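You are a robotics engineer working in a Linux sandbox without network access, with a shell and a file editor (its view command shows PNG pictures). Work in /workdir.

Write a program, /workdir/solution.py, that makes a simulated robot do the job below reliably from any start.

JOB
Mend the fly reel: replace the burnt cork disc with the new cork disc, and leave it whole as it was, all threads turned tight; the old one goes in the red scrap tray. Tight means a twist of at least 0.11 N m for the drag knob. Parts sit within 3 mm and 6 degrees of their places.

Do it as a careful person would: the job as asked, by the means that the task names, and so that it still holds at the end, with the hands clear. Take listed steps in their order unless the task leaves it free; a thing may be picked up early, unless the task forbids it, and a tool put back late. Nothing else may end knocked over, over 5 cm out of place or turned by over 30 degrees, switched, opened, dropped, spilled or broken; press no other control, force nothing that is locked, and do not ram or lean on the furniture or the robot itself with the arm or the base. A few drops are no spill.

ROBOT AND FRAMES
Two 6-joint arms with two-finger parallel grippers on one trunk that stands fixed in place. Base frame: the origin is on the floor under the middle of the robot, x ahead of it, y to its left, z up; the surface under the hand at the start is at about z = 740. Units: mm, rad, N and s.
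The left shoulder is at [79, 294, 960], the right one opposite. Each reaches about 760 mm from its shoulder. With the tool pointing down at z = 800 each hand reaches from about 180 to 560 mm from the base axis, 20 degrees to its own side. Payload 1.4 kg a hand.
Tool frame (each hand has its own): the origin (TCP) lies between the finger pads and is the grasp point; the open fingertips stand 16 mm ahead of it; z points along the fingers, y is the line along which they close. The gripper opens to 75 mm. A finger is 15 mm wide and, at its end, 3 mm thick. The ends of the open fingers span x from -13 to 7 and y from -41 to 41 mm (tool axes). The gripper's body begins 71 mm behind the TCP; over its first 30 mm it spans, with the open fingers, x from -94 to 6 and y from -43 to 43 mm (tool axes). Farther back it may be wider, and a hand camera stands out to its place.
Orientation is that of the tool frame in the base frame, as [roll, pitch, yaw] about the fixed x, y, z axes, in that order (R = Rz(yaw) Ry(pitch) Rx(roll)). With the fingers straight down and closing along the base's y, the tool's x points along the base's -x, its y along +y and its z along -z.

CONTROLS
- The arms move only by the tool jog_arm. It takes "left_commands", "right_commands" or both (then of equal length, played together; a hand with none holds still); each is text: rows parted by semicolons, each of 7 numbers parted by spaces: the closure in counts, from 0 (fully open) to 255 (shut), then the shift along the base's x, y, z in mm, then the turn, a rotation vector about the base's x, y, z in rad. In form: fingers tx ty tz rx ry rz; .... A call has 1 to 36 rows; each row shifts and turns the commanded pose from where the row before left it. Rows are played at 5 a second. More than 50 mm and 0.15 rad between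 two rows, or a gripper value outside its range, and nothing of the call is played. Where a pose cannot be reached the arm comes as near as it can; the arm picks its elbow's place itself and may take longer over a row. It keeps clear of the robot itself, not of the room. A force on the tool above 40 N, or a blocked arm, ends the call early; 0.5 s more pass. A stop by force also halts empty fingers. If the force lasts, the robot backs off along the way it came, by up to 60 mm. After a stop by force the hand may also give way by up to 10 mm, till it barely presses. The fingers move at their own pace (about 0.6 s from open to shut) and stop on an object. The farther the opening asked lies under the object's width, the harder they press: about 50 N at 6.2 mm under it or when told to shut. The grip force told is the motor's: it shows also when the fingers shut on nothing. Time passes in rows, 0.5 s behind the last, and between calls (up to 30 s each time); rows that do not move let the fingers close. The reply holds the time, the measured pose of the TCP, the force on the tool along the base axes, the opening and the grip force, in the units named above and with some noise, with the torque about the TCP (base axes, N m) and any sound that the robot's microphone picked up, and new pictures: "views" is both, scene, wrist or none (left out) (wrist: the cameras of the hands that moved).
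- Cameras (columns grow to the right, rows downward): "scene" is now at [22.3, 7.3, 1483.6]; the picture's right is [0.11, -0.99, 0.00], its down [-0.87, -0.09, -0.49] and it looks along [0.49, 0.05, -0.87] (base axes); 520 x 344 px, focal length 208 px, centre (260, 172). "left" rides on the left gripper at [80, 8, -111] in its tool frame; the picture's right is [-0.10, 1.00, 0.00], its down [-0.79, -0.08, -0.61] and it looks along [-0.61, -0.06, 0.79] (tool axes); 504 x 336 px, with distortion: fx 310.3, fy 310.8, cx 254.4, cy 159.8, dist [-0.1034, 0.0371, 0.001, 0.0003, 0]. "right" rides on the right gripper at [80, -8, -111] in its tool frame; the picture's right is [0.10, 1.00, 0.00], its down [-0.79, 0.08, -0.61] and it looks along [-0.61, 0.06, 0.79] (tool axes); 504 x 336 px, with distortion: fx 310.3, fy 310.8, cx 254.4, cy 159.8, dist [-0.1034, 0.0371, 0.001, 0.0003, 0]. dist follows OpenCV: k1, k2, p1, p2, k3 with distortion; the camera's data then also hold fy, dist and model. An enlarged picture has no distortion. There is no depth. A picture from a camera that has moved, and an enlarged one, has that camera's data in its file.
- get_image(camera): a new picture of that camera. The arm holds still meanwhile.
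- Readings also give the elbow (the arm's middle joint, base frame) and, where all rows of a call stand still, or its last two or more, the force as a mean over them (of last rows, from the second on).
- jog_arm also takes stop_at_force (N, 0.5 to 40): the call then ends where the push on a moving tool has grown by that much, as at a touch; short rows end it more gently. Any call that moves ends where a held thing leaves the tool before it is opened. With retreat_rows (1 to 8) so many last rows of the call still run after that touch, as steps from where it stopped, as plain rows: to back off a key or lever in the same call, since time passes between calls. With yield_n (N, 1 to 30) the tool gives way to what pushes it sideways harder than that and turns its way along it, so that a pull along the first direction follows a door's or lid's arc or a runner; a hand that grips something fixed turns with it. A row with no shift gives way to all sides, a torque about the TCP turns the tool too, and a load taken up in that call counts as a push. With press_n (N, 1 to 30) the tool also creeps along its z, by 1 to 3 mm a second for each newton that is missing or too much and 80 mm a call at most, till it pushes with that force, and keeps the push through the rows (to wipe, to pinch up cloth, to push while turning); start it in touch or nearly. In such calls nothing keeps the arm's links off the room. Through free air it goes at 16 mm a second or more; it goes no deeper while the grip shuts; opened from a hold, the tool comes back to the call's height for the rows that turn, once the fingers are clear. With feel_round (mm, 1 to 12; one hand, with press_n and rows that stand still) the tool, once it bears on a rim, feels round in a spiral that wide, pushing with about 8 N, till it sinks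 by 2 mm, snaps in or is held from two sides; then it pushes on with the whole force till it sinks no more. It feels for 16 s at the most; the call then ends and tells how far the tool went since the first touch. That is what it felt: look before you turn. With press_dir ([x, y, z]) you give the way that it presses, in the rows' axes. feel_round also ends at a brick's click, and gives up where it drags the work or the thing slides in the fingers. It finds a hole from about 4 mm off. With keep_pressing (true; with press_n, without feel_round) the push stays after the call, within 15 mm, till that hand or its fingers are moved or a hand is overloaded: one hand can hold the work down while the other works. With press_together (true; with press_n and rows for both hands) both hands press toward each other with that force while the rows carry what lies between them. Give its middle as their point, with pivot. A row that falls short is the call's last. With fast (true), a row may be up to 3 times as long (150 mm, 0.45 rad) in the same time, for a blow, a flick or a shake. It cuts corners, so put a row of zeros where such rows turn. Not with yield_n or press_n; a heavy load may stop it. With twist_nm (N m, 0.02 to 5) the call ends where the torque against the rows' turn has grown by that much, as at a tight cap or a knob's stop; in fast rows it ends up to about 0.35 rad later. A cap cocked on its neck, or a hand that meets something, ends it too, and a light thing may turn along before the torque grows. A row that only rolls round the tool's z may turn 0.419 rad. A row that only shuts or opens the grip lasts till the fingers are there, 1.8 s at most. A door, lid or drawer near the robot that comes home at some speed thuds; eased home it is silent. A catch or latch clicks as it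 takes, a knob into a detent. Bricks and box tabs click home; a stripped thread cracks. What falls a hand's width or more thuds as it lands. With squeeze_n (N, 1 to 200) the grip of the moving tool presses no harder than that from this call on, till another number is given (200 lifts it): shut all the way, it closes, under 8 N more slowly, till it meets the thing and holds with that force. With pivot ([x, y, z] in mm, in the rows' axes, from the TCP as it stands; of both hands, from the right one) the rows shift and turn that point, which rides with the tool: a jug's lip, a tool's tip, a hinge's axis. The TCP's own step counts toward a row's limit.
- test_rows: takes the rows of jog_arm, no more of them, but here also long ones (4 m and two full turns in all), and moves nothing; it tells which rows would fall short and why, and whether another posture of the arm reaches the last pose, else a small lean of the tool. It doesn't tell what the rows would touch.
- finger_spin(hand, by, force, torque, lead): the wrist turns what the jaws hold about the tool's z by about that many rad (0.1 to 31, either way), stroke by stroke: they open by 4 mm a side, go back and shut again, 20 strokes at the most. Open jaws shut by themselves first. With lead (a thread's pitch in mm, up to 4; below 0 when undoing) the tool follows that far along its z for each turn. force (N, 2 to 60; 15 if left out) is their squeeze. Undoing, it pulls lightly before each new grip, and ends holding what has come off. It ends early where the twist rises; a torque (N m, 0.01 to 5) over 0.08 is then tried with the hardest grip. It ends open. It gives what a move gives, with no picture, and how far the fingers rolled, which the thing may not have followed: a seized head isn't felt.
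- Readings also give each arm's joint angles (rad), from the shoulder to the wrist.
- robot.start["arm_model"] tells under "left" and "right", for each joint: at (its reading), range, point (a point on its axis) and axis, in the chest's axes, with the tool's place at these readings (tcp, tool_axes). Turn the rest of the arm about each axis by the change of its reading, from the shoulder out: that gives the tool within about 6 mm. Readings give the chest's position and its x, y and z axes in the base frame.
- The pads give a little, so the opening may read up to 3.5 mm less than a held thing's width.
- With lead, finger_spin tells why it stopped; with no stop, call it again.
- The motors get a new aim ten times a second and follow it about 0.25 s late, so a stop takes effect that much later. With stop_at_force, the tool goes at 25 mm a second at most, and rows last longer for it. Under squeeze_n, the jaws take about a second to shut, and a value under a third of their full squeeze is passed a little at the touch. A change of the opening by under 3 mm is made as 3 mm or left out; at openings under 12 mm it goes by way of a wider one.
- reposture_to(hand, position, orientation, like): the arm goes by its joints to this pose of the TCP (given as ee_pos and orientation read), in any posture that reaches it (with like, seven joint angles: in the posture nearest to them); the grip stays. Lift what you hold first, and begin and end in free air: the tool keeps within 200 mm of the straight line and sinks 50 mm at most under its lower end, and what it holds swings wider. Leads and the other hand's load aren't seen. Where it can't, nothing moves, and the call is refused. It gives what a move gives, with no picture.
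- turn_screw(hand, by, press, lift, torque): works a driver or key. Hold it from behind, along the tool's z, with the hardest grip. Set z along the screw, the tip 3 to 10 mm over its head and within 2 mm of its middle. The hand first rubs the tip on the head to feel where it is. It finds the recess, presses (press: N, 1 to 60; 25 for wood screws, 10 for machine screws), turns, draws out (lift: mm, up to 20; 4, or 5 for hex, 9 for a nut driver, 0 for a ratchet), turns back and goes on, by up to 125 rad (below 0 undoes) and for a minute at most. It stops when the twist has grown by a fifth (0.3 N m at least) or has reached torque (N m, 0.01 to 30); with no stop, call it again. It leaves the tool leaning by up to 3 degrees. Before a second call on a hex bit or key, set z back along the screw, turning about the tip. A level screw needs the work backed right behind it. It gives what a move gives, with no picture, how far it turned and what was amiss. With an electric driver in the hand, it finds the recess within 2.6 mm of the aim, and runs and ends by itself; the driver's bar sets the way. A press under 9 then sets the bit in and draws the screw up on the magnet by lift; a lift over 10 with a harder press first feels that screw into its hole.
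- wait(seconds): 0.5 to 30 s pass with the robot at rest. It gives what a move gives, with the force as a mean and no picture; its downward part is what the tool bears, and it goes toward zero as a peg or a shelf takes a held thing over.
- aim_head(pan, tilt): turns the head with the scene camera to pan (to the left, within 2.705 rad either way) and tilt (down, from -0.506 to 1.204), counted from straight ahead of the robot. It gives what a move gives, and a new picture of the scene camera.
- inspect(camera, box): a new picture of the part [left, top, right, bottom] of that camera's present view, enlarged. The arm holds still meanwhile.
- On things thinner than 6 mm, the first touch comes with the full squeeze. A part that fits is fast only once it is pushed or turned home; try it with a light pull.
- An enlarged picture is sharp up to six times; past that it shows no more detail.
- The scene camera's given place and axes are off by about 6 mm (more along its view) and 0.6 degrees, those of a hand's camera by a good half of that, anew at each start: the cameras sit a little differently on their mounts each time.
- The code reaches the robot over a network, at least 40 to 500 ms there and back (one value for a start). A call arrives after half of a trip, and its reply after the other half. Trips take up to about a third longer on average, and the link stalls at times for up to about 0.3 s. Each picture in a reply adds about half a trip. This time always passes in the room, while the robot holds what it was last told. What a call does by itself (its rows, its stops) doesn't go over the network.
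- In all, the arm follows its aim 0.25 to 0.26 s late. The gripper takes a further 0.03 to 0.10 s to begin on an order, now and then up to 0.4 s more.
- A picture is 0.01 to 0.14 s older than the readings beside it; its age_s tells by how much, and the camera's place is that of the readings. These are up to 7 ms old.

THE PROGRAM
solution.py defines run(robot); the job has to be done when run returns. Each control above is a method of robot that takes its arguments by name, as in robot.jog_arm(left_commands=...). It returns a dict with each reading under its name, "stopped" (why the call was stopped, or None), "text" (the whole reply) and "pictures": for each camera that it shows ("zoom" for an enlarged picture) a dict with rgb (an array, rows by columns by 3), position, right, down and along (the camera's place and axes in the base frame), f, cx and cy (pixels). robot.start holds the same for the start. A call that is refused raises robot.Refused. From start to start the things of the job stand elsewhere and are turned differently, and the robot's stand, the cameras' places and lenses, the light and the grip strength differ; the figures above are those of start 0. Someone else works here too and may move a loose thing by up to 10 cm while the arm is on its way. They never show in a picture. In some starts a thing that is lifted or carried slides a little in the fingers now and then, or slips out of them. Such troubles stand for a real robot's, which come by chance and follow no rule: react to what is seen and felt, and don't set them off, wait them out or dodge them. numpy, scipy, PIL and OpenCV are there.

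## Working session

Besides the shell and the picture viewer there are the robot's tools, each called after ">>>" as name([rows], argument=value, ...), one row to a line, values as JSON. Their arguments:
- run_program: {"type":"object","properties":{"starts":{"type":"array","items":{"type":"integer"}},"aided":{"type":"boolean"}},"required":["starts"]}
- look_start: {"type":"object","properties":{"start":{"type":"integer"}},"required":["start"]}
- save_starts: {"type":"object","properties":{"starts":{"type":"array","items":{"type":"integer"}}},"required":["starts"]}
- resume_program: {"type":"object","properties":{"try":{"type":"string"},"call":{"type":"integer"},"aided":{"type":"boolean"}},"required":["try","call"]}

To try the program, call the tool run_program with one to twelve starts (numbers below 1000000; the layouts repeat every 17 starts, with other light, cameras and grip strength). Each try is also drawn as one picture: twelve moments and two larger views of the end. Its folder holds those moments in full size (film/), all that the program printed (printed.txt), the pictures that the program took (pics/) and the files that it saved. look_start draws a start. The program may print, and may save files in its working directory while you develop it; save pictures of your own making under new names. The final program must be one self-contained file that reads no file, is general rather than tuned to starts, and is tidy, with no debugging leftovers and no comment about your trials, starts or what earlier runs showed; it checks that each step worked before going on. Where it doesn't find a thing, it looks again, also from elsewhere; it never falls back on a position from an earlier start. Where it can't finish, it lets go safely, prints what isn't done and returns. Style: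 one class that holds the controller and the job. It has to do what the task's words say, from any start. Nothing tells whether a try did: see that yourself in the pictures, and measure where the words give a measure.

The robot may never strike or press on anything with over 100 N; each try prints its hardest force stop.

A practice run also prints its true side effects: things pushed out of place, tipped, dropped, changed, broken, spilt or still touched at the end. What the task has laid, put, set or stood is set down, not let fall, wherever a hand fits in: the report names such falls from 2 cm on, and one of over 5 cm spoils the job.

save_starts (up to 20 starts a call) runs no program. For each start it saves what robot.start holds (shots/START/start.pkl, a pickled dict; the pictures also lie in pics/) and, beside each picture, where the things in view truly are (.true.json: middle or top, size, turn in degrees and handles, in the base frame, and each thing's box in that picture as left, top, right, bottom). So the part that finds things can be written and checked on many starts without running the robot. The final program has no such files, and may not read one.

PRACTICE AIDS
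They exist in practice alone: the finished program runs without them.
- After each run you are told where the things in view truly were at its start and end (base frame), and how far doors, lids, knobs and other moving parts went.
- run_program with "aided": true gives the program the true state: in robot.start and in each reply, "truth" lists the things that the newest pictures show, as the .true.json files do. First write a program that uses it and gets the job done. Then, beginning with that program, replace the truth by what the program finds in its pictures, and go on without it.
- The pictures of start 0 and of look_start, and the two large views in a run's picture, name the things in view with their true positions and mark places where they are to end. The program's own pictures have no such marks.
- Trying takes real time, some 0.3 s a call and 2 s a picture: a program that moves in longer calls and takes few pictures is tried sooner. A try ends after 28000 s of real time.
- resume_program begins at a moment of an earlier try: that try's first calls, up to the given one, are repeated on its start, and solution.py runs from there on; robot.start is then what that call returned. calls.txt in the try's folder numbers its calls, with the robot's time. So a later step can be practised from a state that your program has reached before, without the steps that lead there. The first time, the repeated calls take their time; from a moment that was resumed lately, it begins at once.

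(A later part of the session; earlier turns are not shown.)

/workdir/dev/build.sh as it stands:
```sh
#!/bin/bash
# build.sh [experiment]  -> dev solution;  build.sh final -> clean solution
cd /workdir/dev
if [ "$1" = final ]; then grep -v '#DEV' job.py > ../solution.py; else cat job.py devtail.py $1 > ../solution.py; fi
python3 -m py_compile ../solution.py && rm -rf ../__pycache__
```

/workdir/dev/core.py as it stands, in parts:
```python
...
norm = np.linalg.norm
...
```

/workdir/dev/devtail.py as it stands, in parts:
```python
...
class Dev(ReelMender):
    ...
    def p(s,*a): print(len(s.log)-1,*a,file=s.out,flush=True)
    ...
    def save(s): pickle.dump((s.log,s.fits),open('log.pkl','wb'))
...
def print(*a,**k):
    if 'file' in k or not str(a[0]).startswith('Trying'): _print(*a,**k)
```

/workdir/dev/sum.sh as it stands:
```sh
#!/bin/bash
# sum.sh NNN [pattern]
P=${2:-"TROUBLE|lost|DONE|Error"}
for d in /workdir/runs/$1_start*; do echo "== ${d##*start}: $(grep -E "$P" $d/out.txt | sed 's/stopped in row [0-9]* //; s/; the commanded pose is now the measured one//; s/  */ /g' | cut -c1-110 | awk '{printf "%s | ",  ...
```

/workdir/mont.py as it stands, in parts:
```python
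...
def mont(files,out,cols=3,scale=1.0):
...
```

>>> run_program(starts=[109,116,126,133,143,150], aided=true)

```text
start 109: the program ran to its end; ended at 2137 s after 978 calls; force stops 0; side effects: none; picture: runs/034_start109/film.png
truly, at the start (base frame, mm): reel frame middle [438.0, -51.0, 769.0], turned -82.0 degrees; new cork disc middle [406.0, 234.0, 760.0], turned -70.0 degrees; reel spool middle [432.0, -52.0, 771.0], turned -82.0 degrees; drag knob middle [432.0, -52.0, 797.0], turned -82.0 degrees; red scrap tray top [458.0, -217.0, 744.0], turned 98.0 degrees; scrap tray middle [458.0, -217.0, 751.0], turned -82.0 degrees; reel service board middle [479.0, 216.0, 750.0], turned -70.0 degrees
truly, at the end (base frame, mm): reel frame middle [435.0, -40.0, 769.0], turned -98.0 degrees; new cork disc middle [429.0, -39.0, 756.0], turned -118.0 degrees; reel spool middle [429.0, -39.0, 771.0], turned -94.0 degrees; drag knob middle [429.0, -39.0, 797.0], turned 115.0 degrees; burnt cork disc middle [455.0, -220.0, 748.0], turned -106.0 degrees; red scrap tray top [458.0, -216.0, 744.0], turned 98.0 degrees; scrap tray middle [458.0, -216.0, 751.0], turned -82.0 degrees; reel service board middle [479.0, 216.0, 750.0], turned -70.0 degrees

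start 116: the program ran to its end; ended at 1428 s after 748 calls; force stops 0; side effects: none; picture: runs/034_start116/film.png
truly, at the start (base frame, mm): reel frame middle [353.0, -81.0, 769.0], turned -43.0 degrees; new cork disc middle [347.0, 258.0, 760.0], turned -76.0 degrees; reel spool middle [349.0, -86.0, 771.0], turned -43.0 degrees; drag knob middle [349.0, -86.0, 797.0], turned -43.0 degrees; red scrap tray top [465.0, -281.0, 744.0], turned 88.0 degrees; scrap tray middle [465.0, -281.0, 751.0], turned -92.0 degrees; reel service board middle [418.0, 232.0, 750.0], turned -76.0 degrees; leaflet middle [666.0, -29.0, 873.0], turned -96.0 degrees
truly, at the end (base frame, mm): reel frame middle [359.0, -77.0, 769.0], turned -52.0 degrees; new cork disc middle [354.0, -81.0, 756.0], turned -132.0 degrees; reel spool middle [354.0, -81.0, 771.0], turned -49.0 degrees; drag knob middle [354.0, -81.0, 797.0], turned 122.0 degrees; burnt cork disc middle [466.0, -286.0, 748.0], turned -73.0 degrees; red scrap tray top [465.0, -286.0, 744.0], turned 88.0 degrees; scrap tray middle [465.0, -286.0, 751.0], turned -92.0 degrees; reel service board middle [418.0, 233.0, 750.0], turned -76.0 degrees

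start 126: the program ran to its end; ended at 1546 s after 767 calls; force stops 0; side effects: none; picture: runs/034_start126/film.png
truly, at the start (base frame, mm): reel frame middle [438.0, -51.0, 769.0], turned -82.0 degrees; new cork disc middle [406.0, 234.0, 760.0], turned -70.0 degrees; reel spool middle [432.0, -52.0, 771.0], turned -82.0 degrees; drag knob middle [432.0, -52.0, 797.0], turned -82.0 degrees; red scrap tray top [458.0, -217.0, 744.0], turned 98.0 degrees; scrap tray middle [458.0, -217.0, 751.0], turned -82.0 degrees; reel service board middle [479.0, 216.0, 750.0], turned -70.0 degrees; leaflet middle [719.0, -53.0, 873.0], turned -90.0 degrees
truly, at the end (base frame, mm): reel frame middle [438.0, -54.0, 769.0], turned -103.0 degrees; new cork disc middle [432.0, -52.0, 756.0], turned -104.0 degrees; reel spool middle [433.0, -52.0, 771.0], turned -102.0 degrees; drag knob middle [432.0, -52.0, 797.0], turned -135.0 degrees; burnt cork disc middle [456.0, -222.0, 748.0], turned -100.0 degrees; red scrap tray top [459.0, -221.0, 744.0], turned 98.0 degrees; scrap tray middle [459.0, -221.0, 751.0], turned -82.0 degrees; reel service board middle [479.0, 216.0, 750.0], turned -69.0 degrees

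start 133: the program ran to its end; ended at 1515 s after 777 calls; force stops 0; side effects: none; picture: runs/034_start133/film.png
truly, at the start (base frame, mm): reel frame middle [353.0, -81.0, 769.0], turned -43.0 degrees; new cork disc middle [347.0, 258.0, 760.0], turned -76.0 degrees; reel spool middle [349.0, -86.0, 771.0], turned -43.0 degrees; drag knob middle [349.0, -86.0, 797.0], turned -43.0 degrees; red scrap tray top [465.0, -281.0, 744.0], turned 88.0 degrees; reel service board middle [418.0, 232.0, 750.0], turned -76.0 degrees; scrap tray middle [465.0, -281.0, 751.0], turned -92.0 degrees; leaflet middle [666.0, -29.0, 873.0], turned -96.0 degrees
truly, at the end (base frame, mm): reel frame middle [358.0, -70.0, 769.0], turned -57.0 degrees; new cork disc middle [352.0, -73.0, 756.0], turned -138.0 degrees; ratchet plate middle [353.0, -73.0, 766.0], turned -56.0 degrees; reel spool middle [353.0, -73.0, 771.0], turned -56.0 degrees; drag knob middle [353.0, -73.0, 797.0], turned 116.0 degrees; burnt cork disc middle [466.0, -282.0, 748.0], turned -73.0 degrees; red scrap tray top [465.0, -282.0, 744.0], turned 88.0 degrees; scrap tray middle [465.0, -282.0, 751.0], turned -92.0 degrees; reel service board middle [417.0, 232.0, 750.0], turned -75.0 degrees

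start 143: the program ran to its end; ended at 1767 s after 882 calls; force stops 0; side effects: none; picture: runs/034_start143/film.png
truly, at the start (base frame, mm): reel frame middle [438.0, -51.0, 769.0], turned -82.0 degrees; new cork disc middle [406.0, 234.0, 760.0], turned -70.0 degrees; reel spool middle [432.0, -52.0, 771.0], turned -82.0 degrees; drag knob middle [432.0, -52.0, 797.0], turned -82.0 degrees; red scrap tray top [458.0, -217.0, 744.0], turned 98.0 degrees; scrap tray middle [458.0, -217.0, 751.0], turned -82.0 degrees; reel service board middle [479.0, 216.0, 750.0], turned -70.0 degrees
truly, at the end (base frame, mm): reel frame middle [435.0, -40.0, 769.0], turned -97.0 degrees; new cork disc middle [429.0, -39.0, 756.0], turned -118.0 degrees; reel spool middle [429.0, -39.0, 771.0], turned -97.0 degrees; drag knob middle [429.0, -39.0, 797.0], turned 129.0 degrees; burnt cork disc middle [458.0, -222.0, 748.0], turned -104.0 degrees; red scrap tray top [459.0, -221.0, 744.0], turned 98.0 degrees; scrap tray middle [459.0, -221.0, 751.0], turned -82.0 degrees; reel service board middle [479.0, 216.0, 750.0], turned -70.0 degrees

start 150: the program ran to its end; ended at 1275 s after 662 calls; force stops 0; side effects: none; picture: runs/034_start150/film.png
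truly, at the start (base frame, mm): reel frame middle [353.0, -81.0, 769.0], turned -43.0 degrees; new cork disc middle [347.0, 258.0, 760.0], turned -76.0 degrees; reel spool middle [349.0, -86.0, 771.0], turned -43.0 degrees; drag knob middle [349.0, -86.0, 797.0], turned -43.0 degrees; red scrap tray top [465.0, -281.0, 744.0], turned 88.0 degrees; reel service board middle [418.0, 232.0, 750.0], turned -76.0 degrees; scrap tray middle [465.0, -281.0, 751.0], turned -92.0 degrees; leaflet middle [666.0, -29.0, 873.0], turned -96.0 degrees
truly, at the end (base frame, mm): reel frame middle [356.0, -70.0, 769.0], turned -64.0 degrees; new cork disc middle [351.0, -73.0, 756.0], turned -143.0 degrees; reel spool middle [351.0, -73.0, 771.0], turned -64.0 degrees; drag knob middle [351.0, -73.0, 797.0], turned 112.0 degrees; burnt cork disc middle [463.0, -283.0, 748.0], turned -77.0 degrees; red scrap tray top [465.0, -282.0, 744.0], turned 88.0 degrees; scrap tray middle [465.0, -282.0, 751.0], turned -92.0 degrees; reel service board middle [418.0, 233.0, 750.0], turned -76.0 degrees
```

```bash
cd /workdir && dev/sum.sh 034 | cut -c1-700; ls runs/034_start109 | head; for d in runs/034_start*; do echo $d; grep TIGHT $d/out.txt | cut -c1-60 | tr '\n' '|'; echo; done
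```

```text
== 109: 974 DONE | 
== 116: 323 TROUBLE RuntimeError('the burnt cork has slipped out of the fingers') | 325 lost burnt cork [354.37 -92.26 740. ] [353.86 -92.78 741.33] | 745 DONE | 
== 126: 763 DONE | 
== 133: 441 TROUBLE RuntimeError('the plate has slipped out of the fingers') | 442 lost plate [341.26 -32.61 740. ] [353.99 -84.86 740.54] | 773 DONE | 
== 143: 878 DONE | 
== 150: 659 DONE | 
calls.txt
film
film.png
log.pkl
out.txt
pics
printed.txt
solution.py
runs/034_start109
879    TIGHT 0.7 0.02 0.0|889    TIGHT 0.3 0.06 0.0|909    TIGHT 1.1 0.12 0.0|933    TIGHT 1.7 0.26 0.0|958    TIGHT 1.3 0.2 0.0|974    TIGHT 11.2 0.31 0.0|
runs/034_start116
712    TIGHT 0.5 0.11 0.0|726    TIGHT 2.6 0.17 0.0|745    TIGHT 7.0 0.23 0.0|
runs/034_start126
687    TIGHT 0.9 0.08 0.0|696    TIGHT 0.8 0.11 0.0|709    TIGHT 1.3 0.14 0.0|725    TIGHT 2.3 0.23 0.0|735    TIGHT 1.4 0.15 0.0|746    TIGHT 2.2 0.27 0.0|763    TIGHT 13.8 0.3 0.0|
runs/034_start133
714    TIGHT 0.4 0.05 0.0|727    TIGHT 0.8 0.03 0.0|741    TIGHT 0.6 0.16 0.0|756    TIGHT 2.4 0.23 0.0|773    TIGHT 11.4 0.32 0.0|
runs/034_start143
837    TIGHT 0.5 0.04 0.0|845    TIGHT 0.5 0.07 0.0|856    TIGHT 1.0 0.13 0.0|866    TIGHT 2.9 0.28 0.0|878    TIGHT 10.3 0.28 0.0|
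runs/034_start150
603    TIGHT 0.5 0.06 0.0|611    TIGHT 0.1 0.06 0.0|620    TIGHT 1.1 0.17 0.0|632    TIGHT 1.9 0.25 0.0|646    TIGHT 3.8 0.15 0.0|659    TIGHT 13.5 0.31 0.0|
```

```bash
cd /workdir && cat > /tmp/yw.py <<'EOF'
import glob,re,pickle,numpy as np,os
for run in ('026','031','032','033','034'):
    for d in sorted(glob.glob(f'/workdir/runs/{run}_start*')):
        t=open(d+'/out.txt').read()
        if 'DONE' not in t: continue
        m=re.findall(r"\('reel frame', \[([^\]]*)\], (-?[\d.]+)",t)
        if not m: continue
        y=[float(b) for a,b in m]; p=[np.array(eval(a)) for a,b in m]
        dy=[(v-y[0]+180)%360-180 for v in y]
        T=re.findall(r'TIGHT (\S+) (\S+) (\S+)',t)
        print(run,d.split('start')[1],'end',round(dy[-1]),'max',round(max(dy)),'shift',round(np.linalg.norm(p[-1]-p[0])),[(float(a),float(b)) for a,b,c in T][-5:])
EOF
python3 /tmp/yw.py | cut -c1-160 | head -50
```

```text
026 100 end -11 max 4 shift 2 [(0.3, 0.06), (0.2, 0.07), (0.7, 0.17), (2.1, 0.25), (9.6, 0.31)]
026 101 end -13 max 2 shift 4 [(0.5, 0.06), (1.2, 0.13), (0.8, 0.22), (1.0, 0.19), (10.6, 0.29)]
026 102 end -12 max 2 shift 4 [(0.8, 0.05), (0.5, 0.1), (1.4, 0.17), (1.3, 0.18), (8.4, 0.29)]
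026 103 end -11 max 2 shift 7 [(0.2, 0.06), (0.9, 0.07), (0.9, 0.14), (2.1, 0.2), (7.8, 0.21)]
026 104 end -10 max 2 shift 4 [(0.6, 0.11), (0.9, 0.11), (2.3, 0.24), (3.2, 0.3), (3.3, 0.28)]
026 93 end -16 max 0 shift 8 [(0.4, 0.05), (0.8, 0.09), (1.2, 0.16), (2.6, 0.26), (10.1, 0.3)]
026 94 end -12 max 3 shift 6 [(0.4, 0.01), (0.8, 0.12), (0.9, 0.14), (2.0, 0.27), (8.8, 0.28)]
026 95 end -13 max 4 shift 6 [(0.4, 0.11), (0.9, 0.11), (1.6, 0.25), (1.4, 0.2), (11.0, 0.3)]
026 96 end -9 max 3 shift 6 [(0.3, 0.07), (1.0, 0.09), (1.1, 0.16), (1.7, 0.2), (6.8, 0.26)]
026 97 end -19 max 2 shift 7 [(0.5, 0.07), (1.4, 0.14), (1.4, 0.17), (1.3, 0.16), (14.9, 0.31)]
026 98 end -5 max 3 shift 6 [(0.5, 0.06), (0.3, 0.1), (1.3, 0.17), (3.1, 0.3), (1.5, 0.26)]
026 99 end -14 max 2 shift 6 [(0.3, 0.06), (0.8, 0.12), (1.0, 0.16), (3.2, 0.3), (9.1, 0.31)]
031 113 end 5 max 5 shift 6 []
031 118 end 1 max 2 shift 4 []
031 122 end -43 max 2 shift 30 []
031 123 end 4 max 5 shift 4 []
032 109 end 123 max 145 shift 53 [(2.0, 0.17), (1.8, 0.31), (1.6, 0.22), (1.0, 0.15), (13.3, 0.28)]
032 116 end -6 max 12 shift 34 [(0.6, 0.04), (0.5, 0.09), (1.3, 0.14), (3.4, 0.24), (11.4, 0.25)]
032 117 end -16 max 3 shift 34 [(0.5, 0.08), (0.9, 0.07), (0.9, 0.17), (1.8, 0.3), (14.2, 0.28)]
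032 118 end -11 max 2 shift 5 [(0.7, 0.03), (0.2, 0.08), (1.3, 0.13), (1.8, 0.23), (6.5, 0.26)]
032 126 end -6 max 4 shift 7 [(0.4, 0.08), (0.1, 0.11), (1.3, 0.17), (2.1, 0.19), (5.2, 0.27)]
032 134 end -32 max 5 shift 40 [(0.4, 0.05), (0.3, 0.08), (0.9, 0.17), (2.1, 0.25), (12.1, 0.26)]
033 115 end -15 max 4 shift 20 [(0.0, 0.07), (1.4, 0.15), (3.3, 0.22), (12.0, 0.27)]
033 117 end -18 max 2 shift 19 [(0.7, 0.06), (0.6, 0.1), (1.2, 0.2), (2.0, 0.27), (14.3, 0.3)]
033 132 end -17 max 4 shift 12 [(0.7, 0.08), (0.6, 0.16), (4.2, 0.23), (1.7, 0.2), (11.7, 0.29)]
033 134 end -10 max 2 shift 18 [(0.4, 0.08), (0.6, 0.13), (1.6, 0.2), (8.3, 0.35)]
034 109 end -16 max 1 shift 11 [(0.3, 0.06), (1.1, 0.12), (1.7, 0.26), (1.3, 0.2), (11.2, 0.31)]
034 116 end -9 max 3 shift 7 [(0.5, 0.11), (2.6, 0.17), (7.0, 0.23)]
034 126 end -21 max 2 shift 3 [(1.3, 0.14), (2.3, 0.23), (1.4, 0.15), (2.2, 0.27), (13.8, 0.3)]
034 133 end -14 max 3 shift 12 [(0.4, 0.05), (0.8, 0.03), (0.6, 0.16), (2.4, 0.23), (11.4, 0.32)]
034 143 end -15 max 2 shift 11 [(0.5, 0.04), (0.5, 0.07), (1.0, 0.13), (2.9, 0.28), (10.3, 0.28)]
034 150 end -21 max 2 shift 11 [(0.1, 0.06), (1.1, 0.17), (1.9, 0.25), (3.8, 0.15), (13.5, 0.31)]
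```

```bash
cd /workdir && cp dev/job.py dev/job_v9.py && dev/build.sh final && grep -nE "DEV|truth|self\.p\(|self\.tr\(|self\.show|self\.seen|open\(" solution.py; wc solution.py; awk 'length>120' solution.py | wc -l; python3 -m pyflakes solution.py 2>&1 | head; grep -c '^class ' solution.py
```

```text
623:        if self.shows_spool(name):
639:        if self.shows_spool(name):
703:        if name == 'reel' and not self.shows_spool(name):
739:        if name == 'reel' and not self.shows_spool(name):
 1355  8646 70391 solution.py
0
python3.13: No module named pyflakes
1
```

>>> run_program(starts=[300,301,302,303,304,305,306,307,308,309,310,311])

```text
start 300: the program ran to its end; ended at 1222 s after 624 calls; force stops 0; side effects: none; picture: runs/035_start300/film.png
truly, at the start (base frame, mm): reel frame middle [343.0, -14.0, 769.0], turned -115.0 degrees; new cork disc middle [355.0, 232.0, 760.0], turned -92.0 degrees; reel spool middle [338.0, -11.0, 771.0], turned -115.0 degrees; drag knob middle [338.0, -11.0, 797.0], turned -115.0 degrees; red scrap tray top [453.0, -364.0, 744.0], turned 59.0 degrees; reel service board middle [415.0, 187.0, 750.0], turned -92.0 degrees; leaflet middle [671.0, -43.0, 873.0], turned -83.0 degrees; scrap tray middle [453.0, -364.0, 751.0], turned -121.0 degrees
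truly, at the end (base frame, mm): reel frame middle [339.0, -13.0, 769.0], turned -129.0 degrees; new cork disc middle [335.0, -10.0, 756.0], turned -143.0 degrees; reel spool middle [335.0, -9.0, 771.0], turned -130.0 degrees; drag knob middle [335.0, -10.0, 797.0], turned -157.0 degrees; burnt cork disc middle [454.0, -365.0, 748.0], turned -167.0 degrees; red scrap tray top [453.0, -364.0, 744.0], turned 59.0 degrees; scrap tray middle [453.0, -364.0, 751.0], turned -121.0 degrees; reel service board middle [415.0, 187.0, 750.0], turned -92.0 degrees

start 301: the program ran to its end; ended at 1515 s after 669 calls; force stops 0; side effects: none; picture: runs/035_start301/film.png
truly, at the start (base frame, mm): reel frame middle [383.0, -69.0, 769.0], turned -96.0 degrees; new cork disc middle [370.0, 172.0, 760.0], turned -101.0 degrees; reel spool middle [377.0, -69.0, 771.0], turned -96.0 degrees; drag knob middle [377.0, -69.0, 797.0], turned -96.0 degrees; red scrap tray top [482.0, -337.0, 744.0], turned 99.0 degrees; reel service board middle [423.0, 119.0, 750.0], turned -101.0 degrees; scrap tray middle [482.0, -337.0, 751.0], turned -81.0 degrees; leaflet middle [718.0, -108.0, 873.0], turned -92.0 degrees
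truly, at the end (base frame, mm): reel frame middle [381.0, -71.0, 769.0], turned -113.0 degrees; new cork disc middle [376.0, -69.0, 756.0], turned -146.0 degrees; reel spool middle [376.0, -69.0, 771.0], turned -113.0 degrees; drag knob middle [375.0, -69.0, 797.0], turned -166.0 degrees; burnt cork disc middle [484.0, -338.0, 748.0], turned -137.0 degrees; red scrap tray top [482.0, -337.0, 744.0], turned 99.0 degrees; scrap tray middle [482.0, -337.0, 751.0], turned -81.0 degrees

start 302: the program ran to its end; ended at 1324 s after 656 calls; force stops 0; side effects: none; picture: runs/035_start302/film.png
truly, at the start (base frame, mm): reel frame middle [417.0, -59.0, 769.0], turned -101.0 degrees; new cork disc middle [408.0, 263.0, 760.0], turned -90.0 degrees; reel spool middle [412.0, -58.0, 771.0], turned -101.0 degrees; drag knob middle [412.0, -58.0, 797.0], turned -101.0 degrees; red scrap tray top [506.0, -217.0, 744.0], turned 110.0 degrees; scrap tray middle [506.0, -217.0, 751.0], turned -70.0 degrees; reel service board middle [470.0, 220.0, 750.0], turned -90.0 degrees; leaflet middle [707.0, -62.0, 873.0], turned -88.0 degrees
truly, at the end (base frame, mm): reel frame middle [411.0, -63.0, 769.0], turned -111.0 degrees; new cork disc middle [405.0, -61.0, 756.0], turned -143.0 degrees; reel spool middle [405.0, -61.0, 771.0], turned -112.0 degrees; drag knob middle [405.0, -61.0, 797.0], turned -137.0 degrees; burnt cork disc middle [504.0, -224.0, 748.0], turned -123.0 degrees; red scrap tray top [506.0, -222.0, 744.0], turned 110.0 degrees; reel service board middle [469.0, 220.0, 750.0], turned -90.0 degrees

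start 303: the program ran to its end; ended at 1192 s after 626 calls; force stops 0; side effects: none; picture: runs/035_start303/film.png
truly, at the start (base frame, mm): reel frame middle [353.0, -81.0, 769.0], turned -43.0 degrees; new cork disc middle [347.0, 258.0, 760.0], turned -76.0 degrees; reel spool middle [349.0, -86.0, 771.0], turned -43.0 degrees; drag knob middle [349.0, -86.0, 797.0], turned -43.0 degrees; red scrap tray top [465.0, -281.0, 744.0], turned 88.0 degrees; reel service board middle [418.0, 232.0, 750.0], turned -76.0 degrees; scrap tray middle [465.0, -281.0, 751.0], turned -92.0 degrees; leaflet middle [666.0, -29.0, 873.0], turned -96.0 degrees
truly, at the end (base frame, mm): reel frame middle [348.0, -91.0, 769.0], turned -58.0 degrees; new cork disc middle [342.0, -94.0, 756.0], turned -137.0 degrees; reel spool middle [342.0, -94.0, 771.0], turned -58.0 degrees; drag knob middle [342.0, -94.0, 797.0], turned -78.0 degrees; burnt cork disc middle [466.0, -283.0, 748.0], turned -74.0 degrees; red scrap tray top [465.0, -281.0, 744.0], turned 88.0 degrees; scrap tray middle [465.0, -281.0, 751.0], turned -92.0 degrees; reel service board middle [418.0, 233.0, 750.0], turned -76.0 degrees

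start 304: the program ran to its end; ended at 1407 s after 653 calls; force stops 0; side effects: none; picture: runs/035_start304/film.png
truly, at the start (base frame, mm): reel frame middle [347.0, -108.0, 769.0], turned -97.0 degrees; new cork disc middle [399.0, 263.0, 760.0], turned -90.0 degrees; reel spool middle [341.0, -108.0, 771.0], turned -97.0 degrees; drag knob middle [341.0, -108.0, 797.0], turned -97.0 degrees; red scrap tray top [495.0, -320.0, 744.0], turned 54.0 degrees; scrap tray middle [495.0, -320.0, 751.0], turned -126.0 degrees; reel service board middle [461.0, 221.0, 750.0], turned -90.0 degrees
truly, at the end (base frame, mm): reel frame middle [343.0, -110.0, 769.0], turned -115.0 degrees; new cork disc middle [337.0, -107.0, 756.0], turned -152.0 degrees; reel spool middle [337.0, -108.0, 771.0], turned -116.0 degrees; drag knob middle [337.0, -108.0, 797.0], turned -129.0 degrees; burnt cork disc middle [496.0, -325.0, 748.0], turned -139.0 degrees; red scrap tray top [495.0, -324.0, 744.0], turned 54.0 degrees; scrap tray middle [495.0, -324.0, 751.0], turned -126.0 degrees; reel service board middle [461.0, 221.0, 750.0], turned -90.0 degrees
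Trying again because the burnt cork has slipped out of the fingers.

start 305: the program ran to its end; ended at 1578 s after 707 calls; force stops 0; side effects: none; picture: runs/035_start305/film.png
truly, at the start (base frame, mm): reel frame middle [480.0, 82.0, 769.0], turned -85.0 degrees; new cork disc middle [387.0, 427.0, 760.0], turned -106.0 degrees; reel spool middle [474.0, 82.0, 771.0], turned -85.0 degrees; drag knob middle [474.0, 82.0, 797.0], turned -85.0 degrees; red scrap tray top [509.0, -133.0, 744.0], turned 91.0 degrees; reel service board middle [435.0, 369.0, 750.0], turned -106.0 degrees; scrap tray middle [509.0, -133.0, 751.0], turned -89.0 degrees; leaflet middle [711.0, 45.0, 873.0], turned -89.0 degrees
truly, at the end (base frame, mm): reel frame middle [475.0, 89.0, 769.0], turned -103.0 degrees; new cork disc middle [470.0, 90.0, 756.0], turned -176.0 degrees; reel spool middle [470.0, 90.0, 771.0], turned -106.0 degrees; drag knob middle [470.0, 90.0, 797.0], turned -134.0 degrees; burnt cork disc middle [510.0, -136.0, 748.0], turned -104.0 degrees; red scrap tray top [509.0, -135.0, 744.0], turned 91.0 degrees; reel service board middle [435.0, 369.0, 750.0], turned -106.0 degrees

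start 306: the program ran to its end; ended at 1343 s after 628 calls; force stops 0; side effects: none; picture: runs/035_start306/film.png
truly, at the start (base frame, mm): reel frame middle [383.0, 2.0, 769.0], turned -111.0 degrees; new cork disc middle [434.0, 373.0, 760.0], turned -114.0 degrees; reel spool middle [378.0, 4.0, 771.0], turned -111.0 degrees; drag knob middle [378.0, 4.0, 797.0], turned -111.0 degrees; red scrap tray top [498.0, -157.0, 744.0], turned 96.0 degrees; scrap tray middle [498.0, -157.0, 751.0], turned -84.0 degrees; reel service board middle [474.0, 309.0, 750.0], turned -114.0 degrees
truly, at the end (base frame, mm): reel frame middle [380.0, 2.0, 769.0], turned -120.0 degrees; new cork disc middle [375.0, 4.0, 756.0], turned -178.0 degrees; reel spool middle [374.0, 5.0, 771.0], turned -119.0 degrees; drag knob middle [374.0, 5.0, 797.0], turned -144.0 degrees; burnt cork disc middle [498.0, -155.0, 748.0], turned -137.0 degrees; red scrap tray top [497.0, -153.0, 744.0], turned 95.0 degrees; reel service board middle [474.0, 309.0, 750.0], turned -114.0 degrees

start 307: the program ran to its end; ended at 1248 s after 656 calls; force stops 0; side effects: none; picture: runs/035_start307/film.png
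truly, at the start (base frame, mm): reel frame middle [327.0, 176.0, 769.0], turned -128.0 degrees; new cork disc middle [363.0, 416.0, 760.0], turned -84.0 degrees; reel spool middle [323.0, 180.0, 771.0], turned -128.0 degrees; drag knob middle [323.0, 180.0, 797.0], turned -128.0 degrees; red scrap tray top [418.0, -146.0, 744.0], turned 107.0 degrees; reel service board middle [429.0, 381.0, 750.0], turned -84.0 degrees; scrap tray middle [418.0, -146.0, 751.0], turned -73.0 degrees; leaflet middle [667.0, 137.0, 873.0], turned -88.0 degrees
truly, at the end (base frame, mm): reel frame middle [327.0, 181.0, 769.0], turned -136.0 degrees; new cork disc middle [323.0, 185.0, 756.0], turned -140.0 degrees; reel spool middle [323.0, 185.0, 771.0], turned -137.0 degrees; drag knob middle [323.0, 185.0, 797.0], turned -154.0 degrees; burnt cork disc middle [418.0, -151.0, 748.0], turned -154.0 degrees; red scrap tray top [419.0, -149.0, 744.0], turned 108.0 degrees; reel service board middle [429.0, 381.0, 750.0], turned -84.0 degrees
Trying again because the burnt cork is no longer where it was.

start 308: the program ran to its end; ended at 1240 s after 641 calls; force stops 0; side effects: none; picture: runs/035_start308/film.png
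truly, at the start (base frame, mm): reel frame middle [319.0, 22.0, 769.0], turned -101.0 degrees; new cork disc middle [274.0, 244.0, 760.0], turned -59.0 degrees; reel spool middle [314.0, 23.0, 771.0], turned -101.0 degrees; drag knob middle [314.0, 23.0, 797.0], turned -101.0 degrees; red scrap tray top [405.0, -223.0, 744.0], turned 77.0 degrees; reel service board middle [349.0, 240.0, 750.0], turned -59.0 degrees; scrap tray middle [405.0, -223.0, 751.0], turned -103.0 degrees; leaflet middle [593.0, 2.0, 873.0], turned -89.0 degrees
truly, at the end (base frame, mm): reel frame middle [314.0, 27.0, 769.0], turned -113.0 degrees; new cork disc middle [309.0, 29.0, 756.0], turned -105.0 degrees; reel spool middle [309.0, 29.0, 771.0], turned -114.0 degrees; drag knob middle [309.0, 29.0, 797.0], turned -159.0 degrees; burnt cork disc middle [404.0, -222.0, 748.0], turned -141.0 degrees; red scrap tray top [404.0, -220.0, 744.0], turned 77.0 degrees; reel service board middle [349.0, 240.0, 750.0], turned -59.0 degrees; scrap tray middle [404.0, -220.0, 751.0], turned -103.0 degrees

start 309: the program ran to its end; ended at 1314 s after 641 calls; force stops 0; side effects: none; picture: runs/035_start309/film.png
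truly, at the start (base frame, mm): reel frame middle [331.0, -2.0, 769.0], turned -62.0 degrees; new cork disc middle [348.0, 362.0, 760.0], turned -104.0 degrees; reel spool middle [325.0, -4.0, 771.0], turned -62.0 degrees; drag knob middle [325.0, -4.0, 797.0], turned -62.0 degrees; red scrap tray top [464.0, -193.0, 744.0], turned 116.0 degrees; scrap tray middle [464.0, -193.0, 751.0], turned -64.0 degrees; reel service board middle [399.0, 306.0, 750.0], turned -104.0 degrees; leaflet middle [670.0, 26.0, 873.0], turned -95.0 degrees
truly, at the end (base frame, mm): reel frame middle [328.0, -2.0, 769.0], turned -73.0 degrees; new cork disc middle [322.0, -4.0, 756.0], turned 179.0 degrees; reel spool middle [322.0, -4.0, 771.0], turned -73.0 degrees; drag knob middle [322.0, -4.0, 797.0], turned -90.0 degrees; burnt cork disc middle [463.0, -199.0, 748.0], turned -94.0 degrees; red scrap tray top [466.0, -197.0, 744.0], turned 116.0 degrees; reel service board middle [398.0, 306.0, 750.0], turned -104.0 degrees; scrap tray middle [466.0, -197.0, 751.0], turned -64.0 degrees

start 310: the program ran to its end; ended at 1414 s after 652 calls; force stops 0; side effects: none; picture: runs/035_start310/film.png
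truly, at the start (base frame, mm): reel frame middle [349.0, 56.0, 769.0], turned -122.0 degrees; new cork disc middle [354.0, 342.0, 760.0], turned -102.0 degrees; reel spool middle [344.0, 60.0, 771.0], turned -122.0 degrees; drag knob middle [344.0, 60.0, 797.0], turned -122.0 degrees; red scrap tray top [416.0, -191.0, 744.0], turned 117.0 degrees; scrap tray middle [416.0, -191.0, 751.0], turned -63.0 degrees; reel service board middle [406.0, 288.0, 750.0], turned -102.0 degrees; leaflet middle [662.0, 95.0, 873.0], turned -96.0 degrees
truly, at the end (base frame, mm): reel frame middle [346.0, 66.0, 769.0], turned -135.0 degrees; new cork disc middle [342.0, 70.0, 756.0], turned -165.0 degrees; reel spool middle [342.0, 70.0, 771.0], turned -134.0 degrees; drag knob middle [342.0, 70.0, 797.0], turned -174.0 degrees; burnt cork disc middle [413.0, -194.0, 748.0], turned -146.0 degrees; red scrap tray top [416.0, -191.0, 744.0], turned 117.0 degrees; reel service board middle [406.0, 288.0, 750.0], turned -102.0 degrees; scrap tray middle [416.0, -191.0, 751.0], turned -63.0 degrees

start 311: the program ran to its end; ended at 1375 s after 739 calls; force stops 0; side effects: none; picture: runs/035_start311/film.png
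truly, at the start (base frame, mm): reel frame middle [450.0, -130.0, 769.0], turned -60.0 degrees; new cork disc middle [386.0, 196.0, 760.0], turned -93.0 degrees; reel spool middle [445.0, -133.0, 771.0], turned -60.0 degrees; drag knob middle [445.0, -133.0, 797.0], turned -60.0 degrees; red scrap tray top [446.0, -297.0, 744.0], turned 87.0 degrees; scrap tray middle [446.0, -297.0, 751.0], turned -93.0 degrees; reel service board middle [445.0, 151.0, 750.0], turned -93.0 degrees; leaflet middle [706.0, 48.0, 873.0], turned -94.0 degrees
truly, at the end (base frame, mm): reel frame middle [454.0, -135.0, 769.0], turned -72.0 degrees; new cork disc middle [449.0, -137.0, 756.0], turned -126.0 degrees; reel spool middle [449.0, -137.0, 771.0], turned -72.0 degrees; drag knob middle [449.0, -137.0, 797.0], turned -106.0 degrees; burnt cork disc middle [445.0, -300.0, 748.0], turned -80.0 degrees; red scrap tray top [446.0, -297.0, 744.0], turned 87.0 degrees; scrap tray middle [446.0, -297.0, 751.0], turned -93.0 degrees
```

View /workdir/runs/035_start304/film.png

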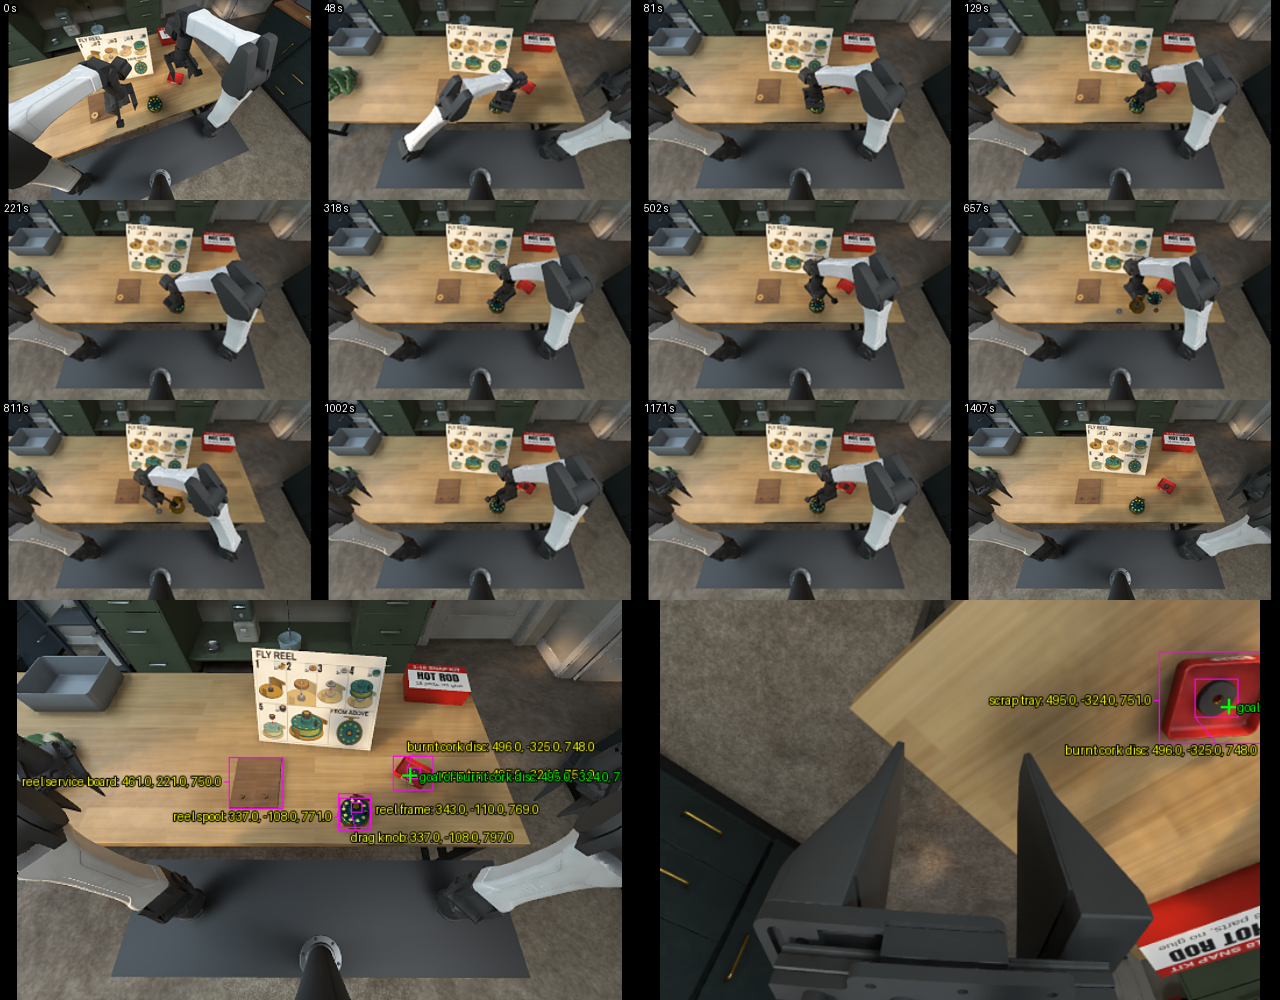

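```bash
cd /workdir && for d in runs/035_start*; do echo "$d: $(cat $d/printed.txt | tr '\n' ' ')"; done; tail -22 runs/035_start304/calls.txt | cut -c1-200; ls runs/035_start304 runs/035_start304/film; ls runs/035_start304/pics | wc -l
```

```text
runs/035_start300: 
runs/035_start301: 
runs/035_start302: 
runs/035_start303: 
runs/035_start304: Trying again because the burnt cork has slipped out of the fingers. 
runs/035_start305: 
runs/035_start306: 
runs/035_start307: Trying again because the burnt cork is no longer where it was. 
runs/035_start308: 
runs/035_start309: 
runs/035_start310: 
runs/035_start311: 
632 1369.9 s jog_arm
633 1371.7 s jog_arm
634 1373.1 s jog_arm
635 1374.3 s jog_arm
636 1376.5 s jog_arm
637 1378.2 s jog_arm
638 1379.8 s jog_arm
639 1381.4 s jog_arm
640 1381.7 s inspect
641 1383.4 s jog_arm
642 1386.6 s jog_arm
643 1388.5 s jog_arm
644 1389.8 s jog_arm
645 1391.1 s jog_arm
646 1393.3 s jog_arm
647 1394.9 s jog_arm
648 1395.2 s inspect
649 1397.2 s jog_arm
650 1397.5 s inspect
651 1399.2 s jog_arm
652 1401.3 s jog_arm
653 1406.5 s jog_arm
runs/035_start304:
calls.txt
film
film.png
pics
printed.txt
solution.py

runs/035_start304/film:
00_0s.png
01_48s.png
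02_81s.png
03_129s.png
04_221s.png
05_318s.png
06_502s.png
07_657s.png
08_811s.png
09_1002s.png
10_1171s.png
11_1407s.png
298
```

```bash
cd /workdir && cat mont.py | head -30; ls runs/035_start307/pics | grep png | awk 'NR%1==0' | tr '\n' ' ' | cut -c1-2600; echo; grep -vE "jog_arm$|inspect$" runs/035_start307/calls.txt | head -20; grep -vE "jog_arm$|inspect$" runs/035_start304/calls.txt | head -20
```

```text
import sys
from PIL import Image, ImageDraw
def mont(files,out,cols=3,scale=1.0):
    ims=[Image.open(f).convert('RGB') for f in files]
    w=int(max(i.width for i in ims)*scale);h=int(max(i.height for i in ims)*scale)
    rows=(len(ims)+cols-1)//cols
    M=Image.new('RGB',(w*cols,h*rows))
    for k,(i,f) in enumerate(zip(ims,files)):
        i=i.resize((int(i.width*scale),int(i.height*scale)),Image.LANCZOS)
        ImageDraw.Draw(i).text((2,2),'/'.join(f.split('/')[-3:]).replace('pics/',''),fill=(255,0,255))
        M.paste(i,(w*(k%cols),h*(k//cols)))
    M.save(out)
if __name__=='__main__':
    mont(sys.argv[4:],sys.argv[1],int(sys.argv[2]),float(sys.argv[3]))
000_left.png 000_right.png 000_scene.png 004_scene.png 005_zoom.png 006_zoom.png 007_zoom.png 008_zoom.png 009_zoom.png 011_scene.png 012_zoom.png 013_zoom.png 014_zoom.png 015_zoom.png 016_zoom.png 018_scene.png 019_zoom.png 020_zoom.png 024_zoom.png 025_zoom.png 027_zoom.png 030_zoom.png 032_zoom.png 035_zoom.png 037_scene.png 038_zoom.png 039_zoom.png 040_zoom.png 041_zoom.png 042_zoom.png 046_zoom.png 047_zoom.png 049_zoom.png 052_zoom.png 054_zoom.png 057_zoom.png 060_scene.png 061_zoom.png 062_zoom.png 063_zoom.png 064_zoom.png 065_zoom.png 070_zoom.png 075_zoom.png 078_zoom.png 089_zoom.png 091_zoom.png 103_zoom.png 115_zoom.png 126_zoom.png 137_zoom.png 148_zoom.png 157_zoom.png 168_zoom.png 178_zoom.png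 181_zoom.png 191_zoom.png 201_zoom.png 210_zoom.png 212_zoom.png 222_zoom.png 226_zoom.png 228_zoom.png 231_zoom.png 234_zoom.png 238_zoom.png 240_zoom.png 250_zoom.png 254_zoom.png 256_zoom.png 258_zoom.png 264_zoom.png 266_zoom.png 275_zoom.png 280_zoom.png 283_zoom.png 286_zoom.png 291_zoom.png 293_zoom.png 303_zoom.png 307_zoom.png 310_zoom.png 314_zoom.png 320_zoom.png 322_zoom.png 331_zoom.png 337_zoom.png 342_zoom.png 347_zoom.png 349_zoom.png 351_zoom.png 354_zoom.png 357_zoom.png 360_zoom.png 366_zoom.png 368_zoom.png 370_zoom.png 379_zoom.png 385_zoom.png 387_zoom.png 389_zoom.png 392_zoom.png 397_zoom.png 399_zoom.png 401_zoom.png 402_zoom.png 417_zoom.png 421_zoom.png 423_zoom.png 425_zoom.png 430_zoom.png 433_zoom.png 435_zoom.png 436_zoom.png 449_zoom.png 453_zoom.png 457_zoom.png 464_zoom.png 469_zoom.png 471_zoom.png 473_zoom.png 474_zoom.png 489_zoom.png 493_zoom.png 496_zoom.png 499_zoom.png 504_zoom.png 506_zoom.png 508_zoom.png 509_zoom.png 519_zoom.png 522_zoom.png 525_zoom.png 531_zoom.png 534_zoom.png 543_zoom.png 554_zoom.png 564_zoom.png 577_zoom.png 587_zoom.png 597_zoom.png 600_zoom.png 609_zoom.png 611_zoom.png 623_zoom.png 633_zoom.png 646_zoom.png 655_zoom.png 663_zoom.png 670_zoom.png 682_zoom.png 693_zoom.png 702_zoom.png 705_zoom.png 

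3 9.3 s aim_head
10 15.3 s aim_head
17 19.1 s aim_head
33 50.4 s aim_head
52 87.0 s aim_head
3 9.5 s aim_head
10 17.3 s aim_head
17 23.2 s aim_head
33 63.2 s aim_head
52 103.2 s aim_head
```

```bash
cd /workdir && P=runs/035_start307/pics; python3 mont.py /tmp/a.png 4 0.6 $P/{307,310,314,320,322,331,337,342,347,349,351,354,357,360,366,368}_zoom.png; python3 - <<'EOF'
import glob
from PIL import Image
import sys
sys.path.insert(0,'/workdir')
from mont import mont
fs=[]
for d in sorted(glob.glob('/workdir/runs/035_start*')):
    f=sorted(glob.glob(d+'/film/11_*.png'))[0]
    im=Image.open(f); w,h=im.size
    o=f'/tmp/e/{d[-3:]}.png'
    import os; os.makedirs('/tmp/e',exist_ok=True)
    im.crop((int(w*.2),int(h*.2),int(w*.8),int(h*.72))).save(o); fs.append(o)
mont(fs,'/tmp/b.png',4,1.05)
EOF
```

```text
(no output)
```

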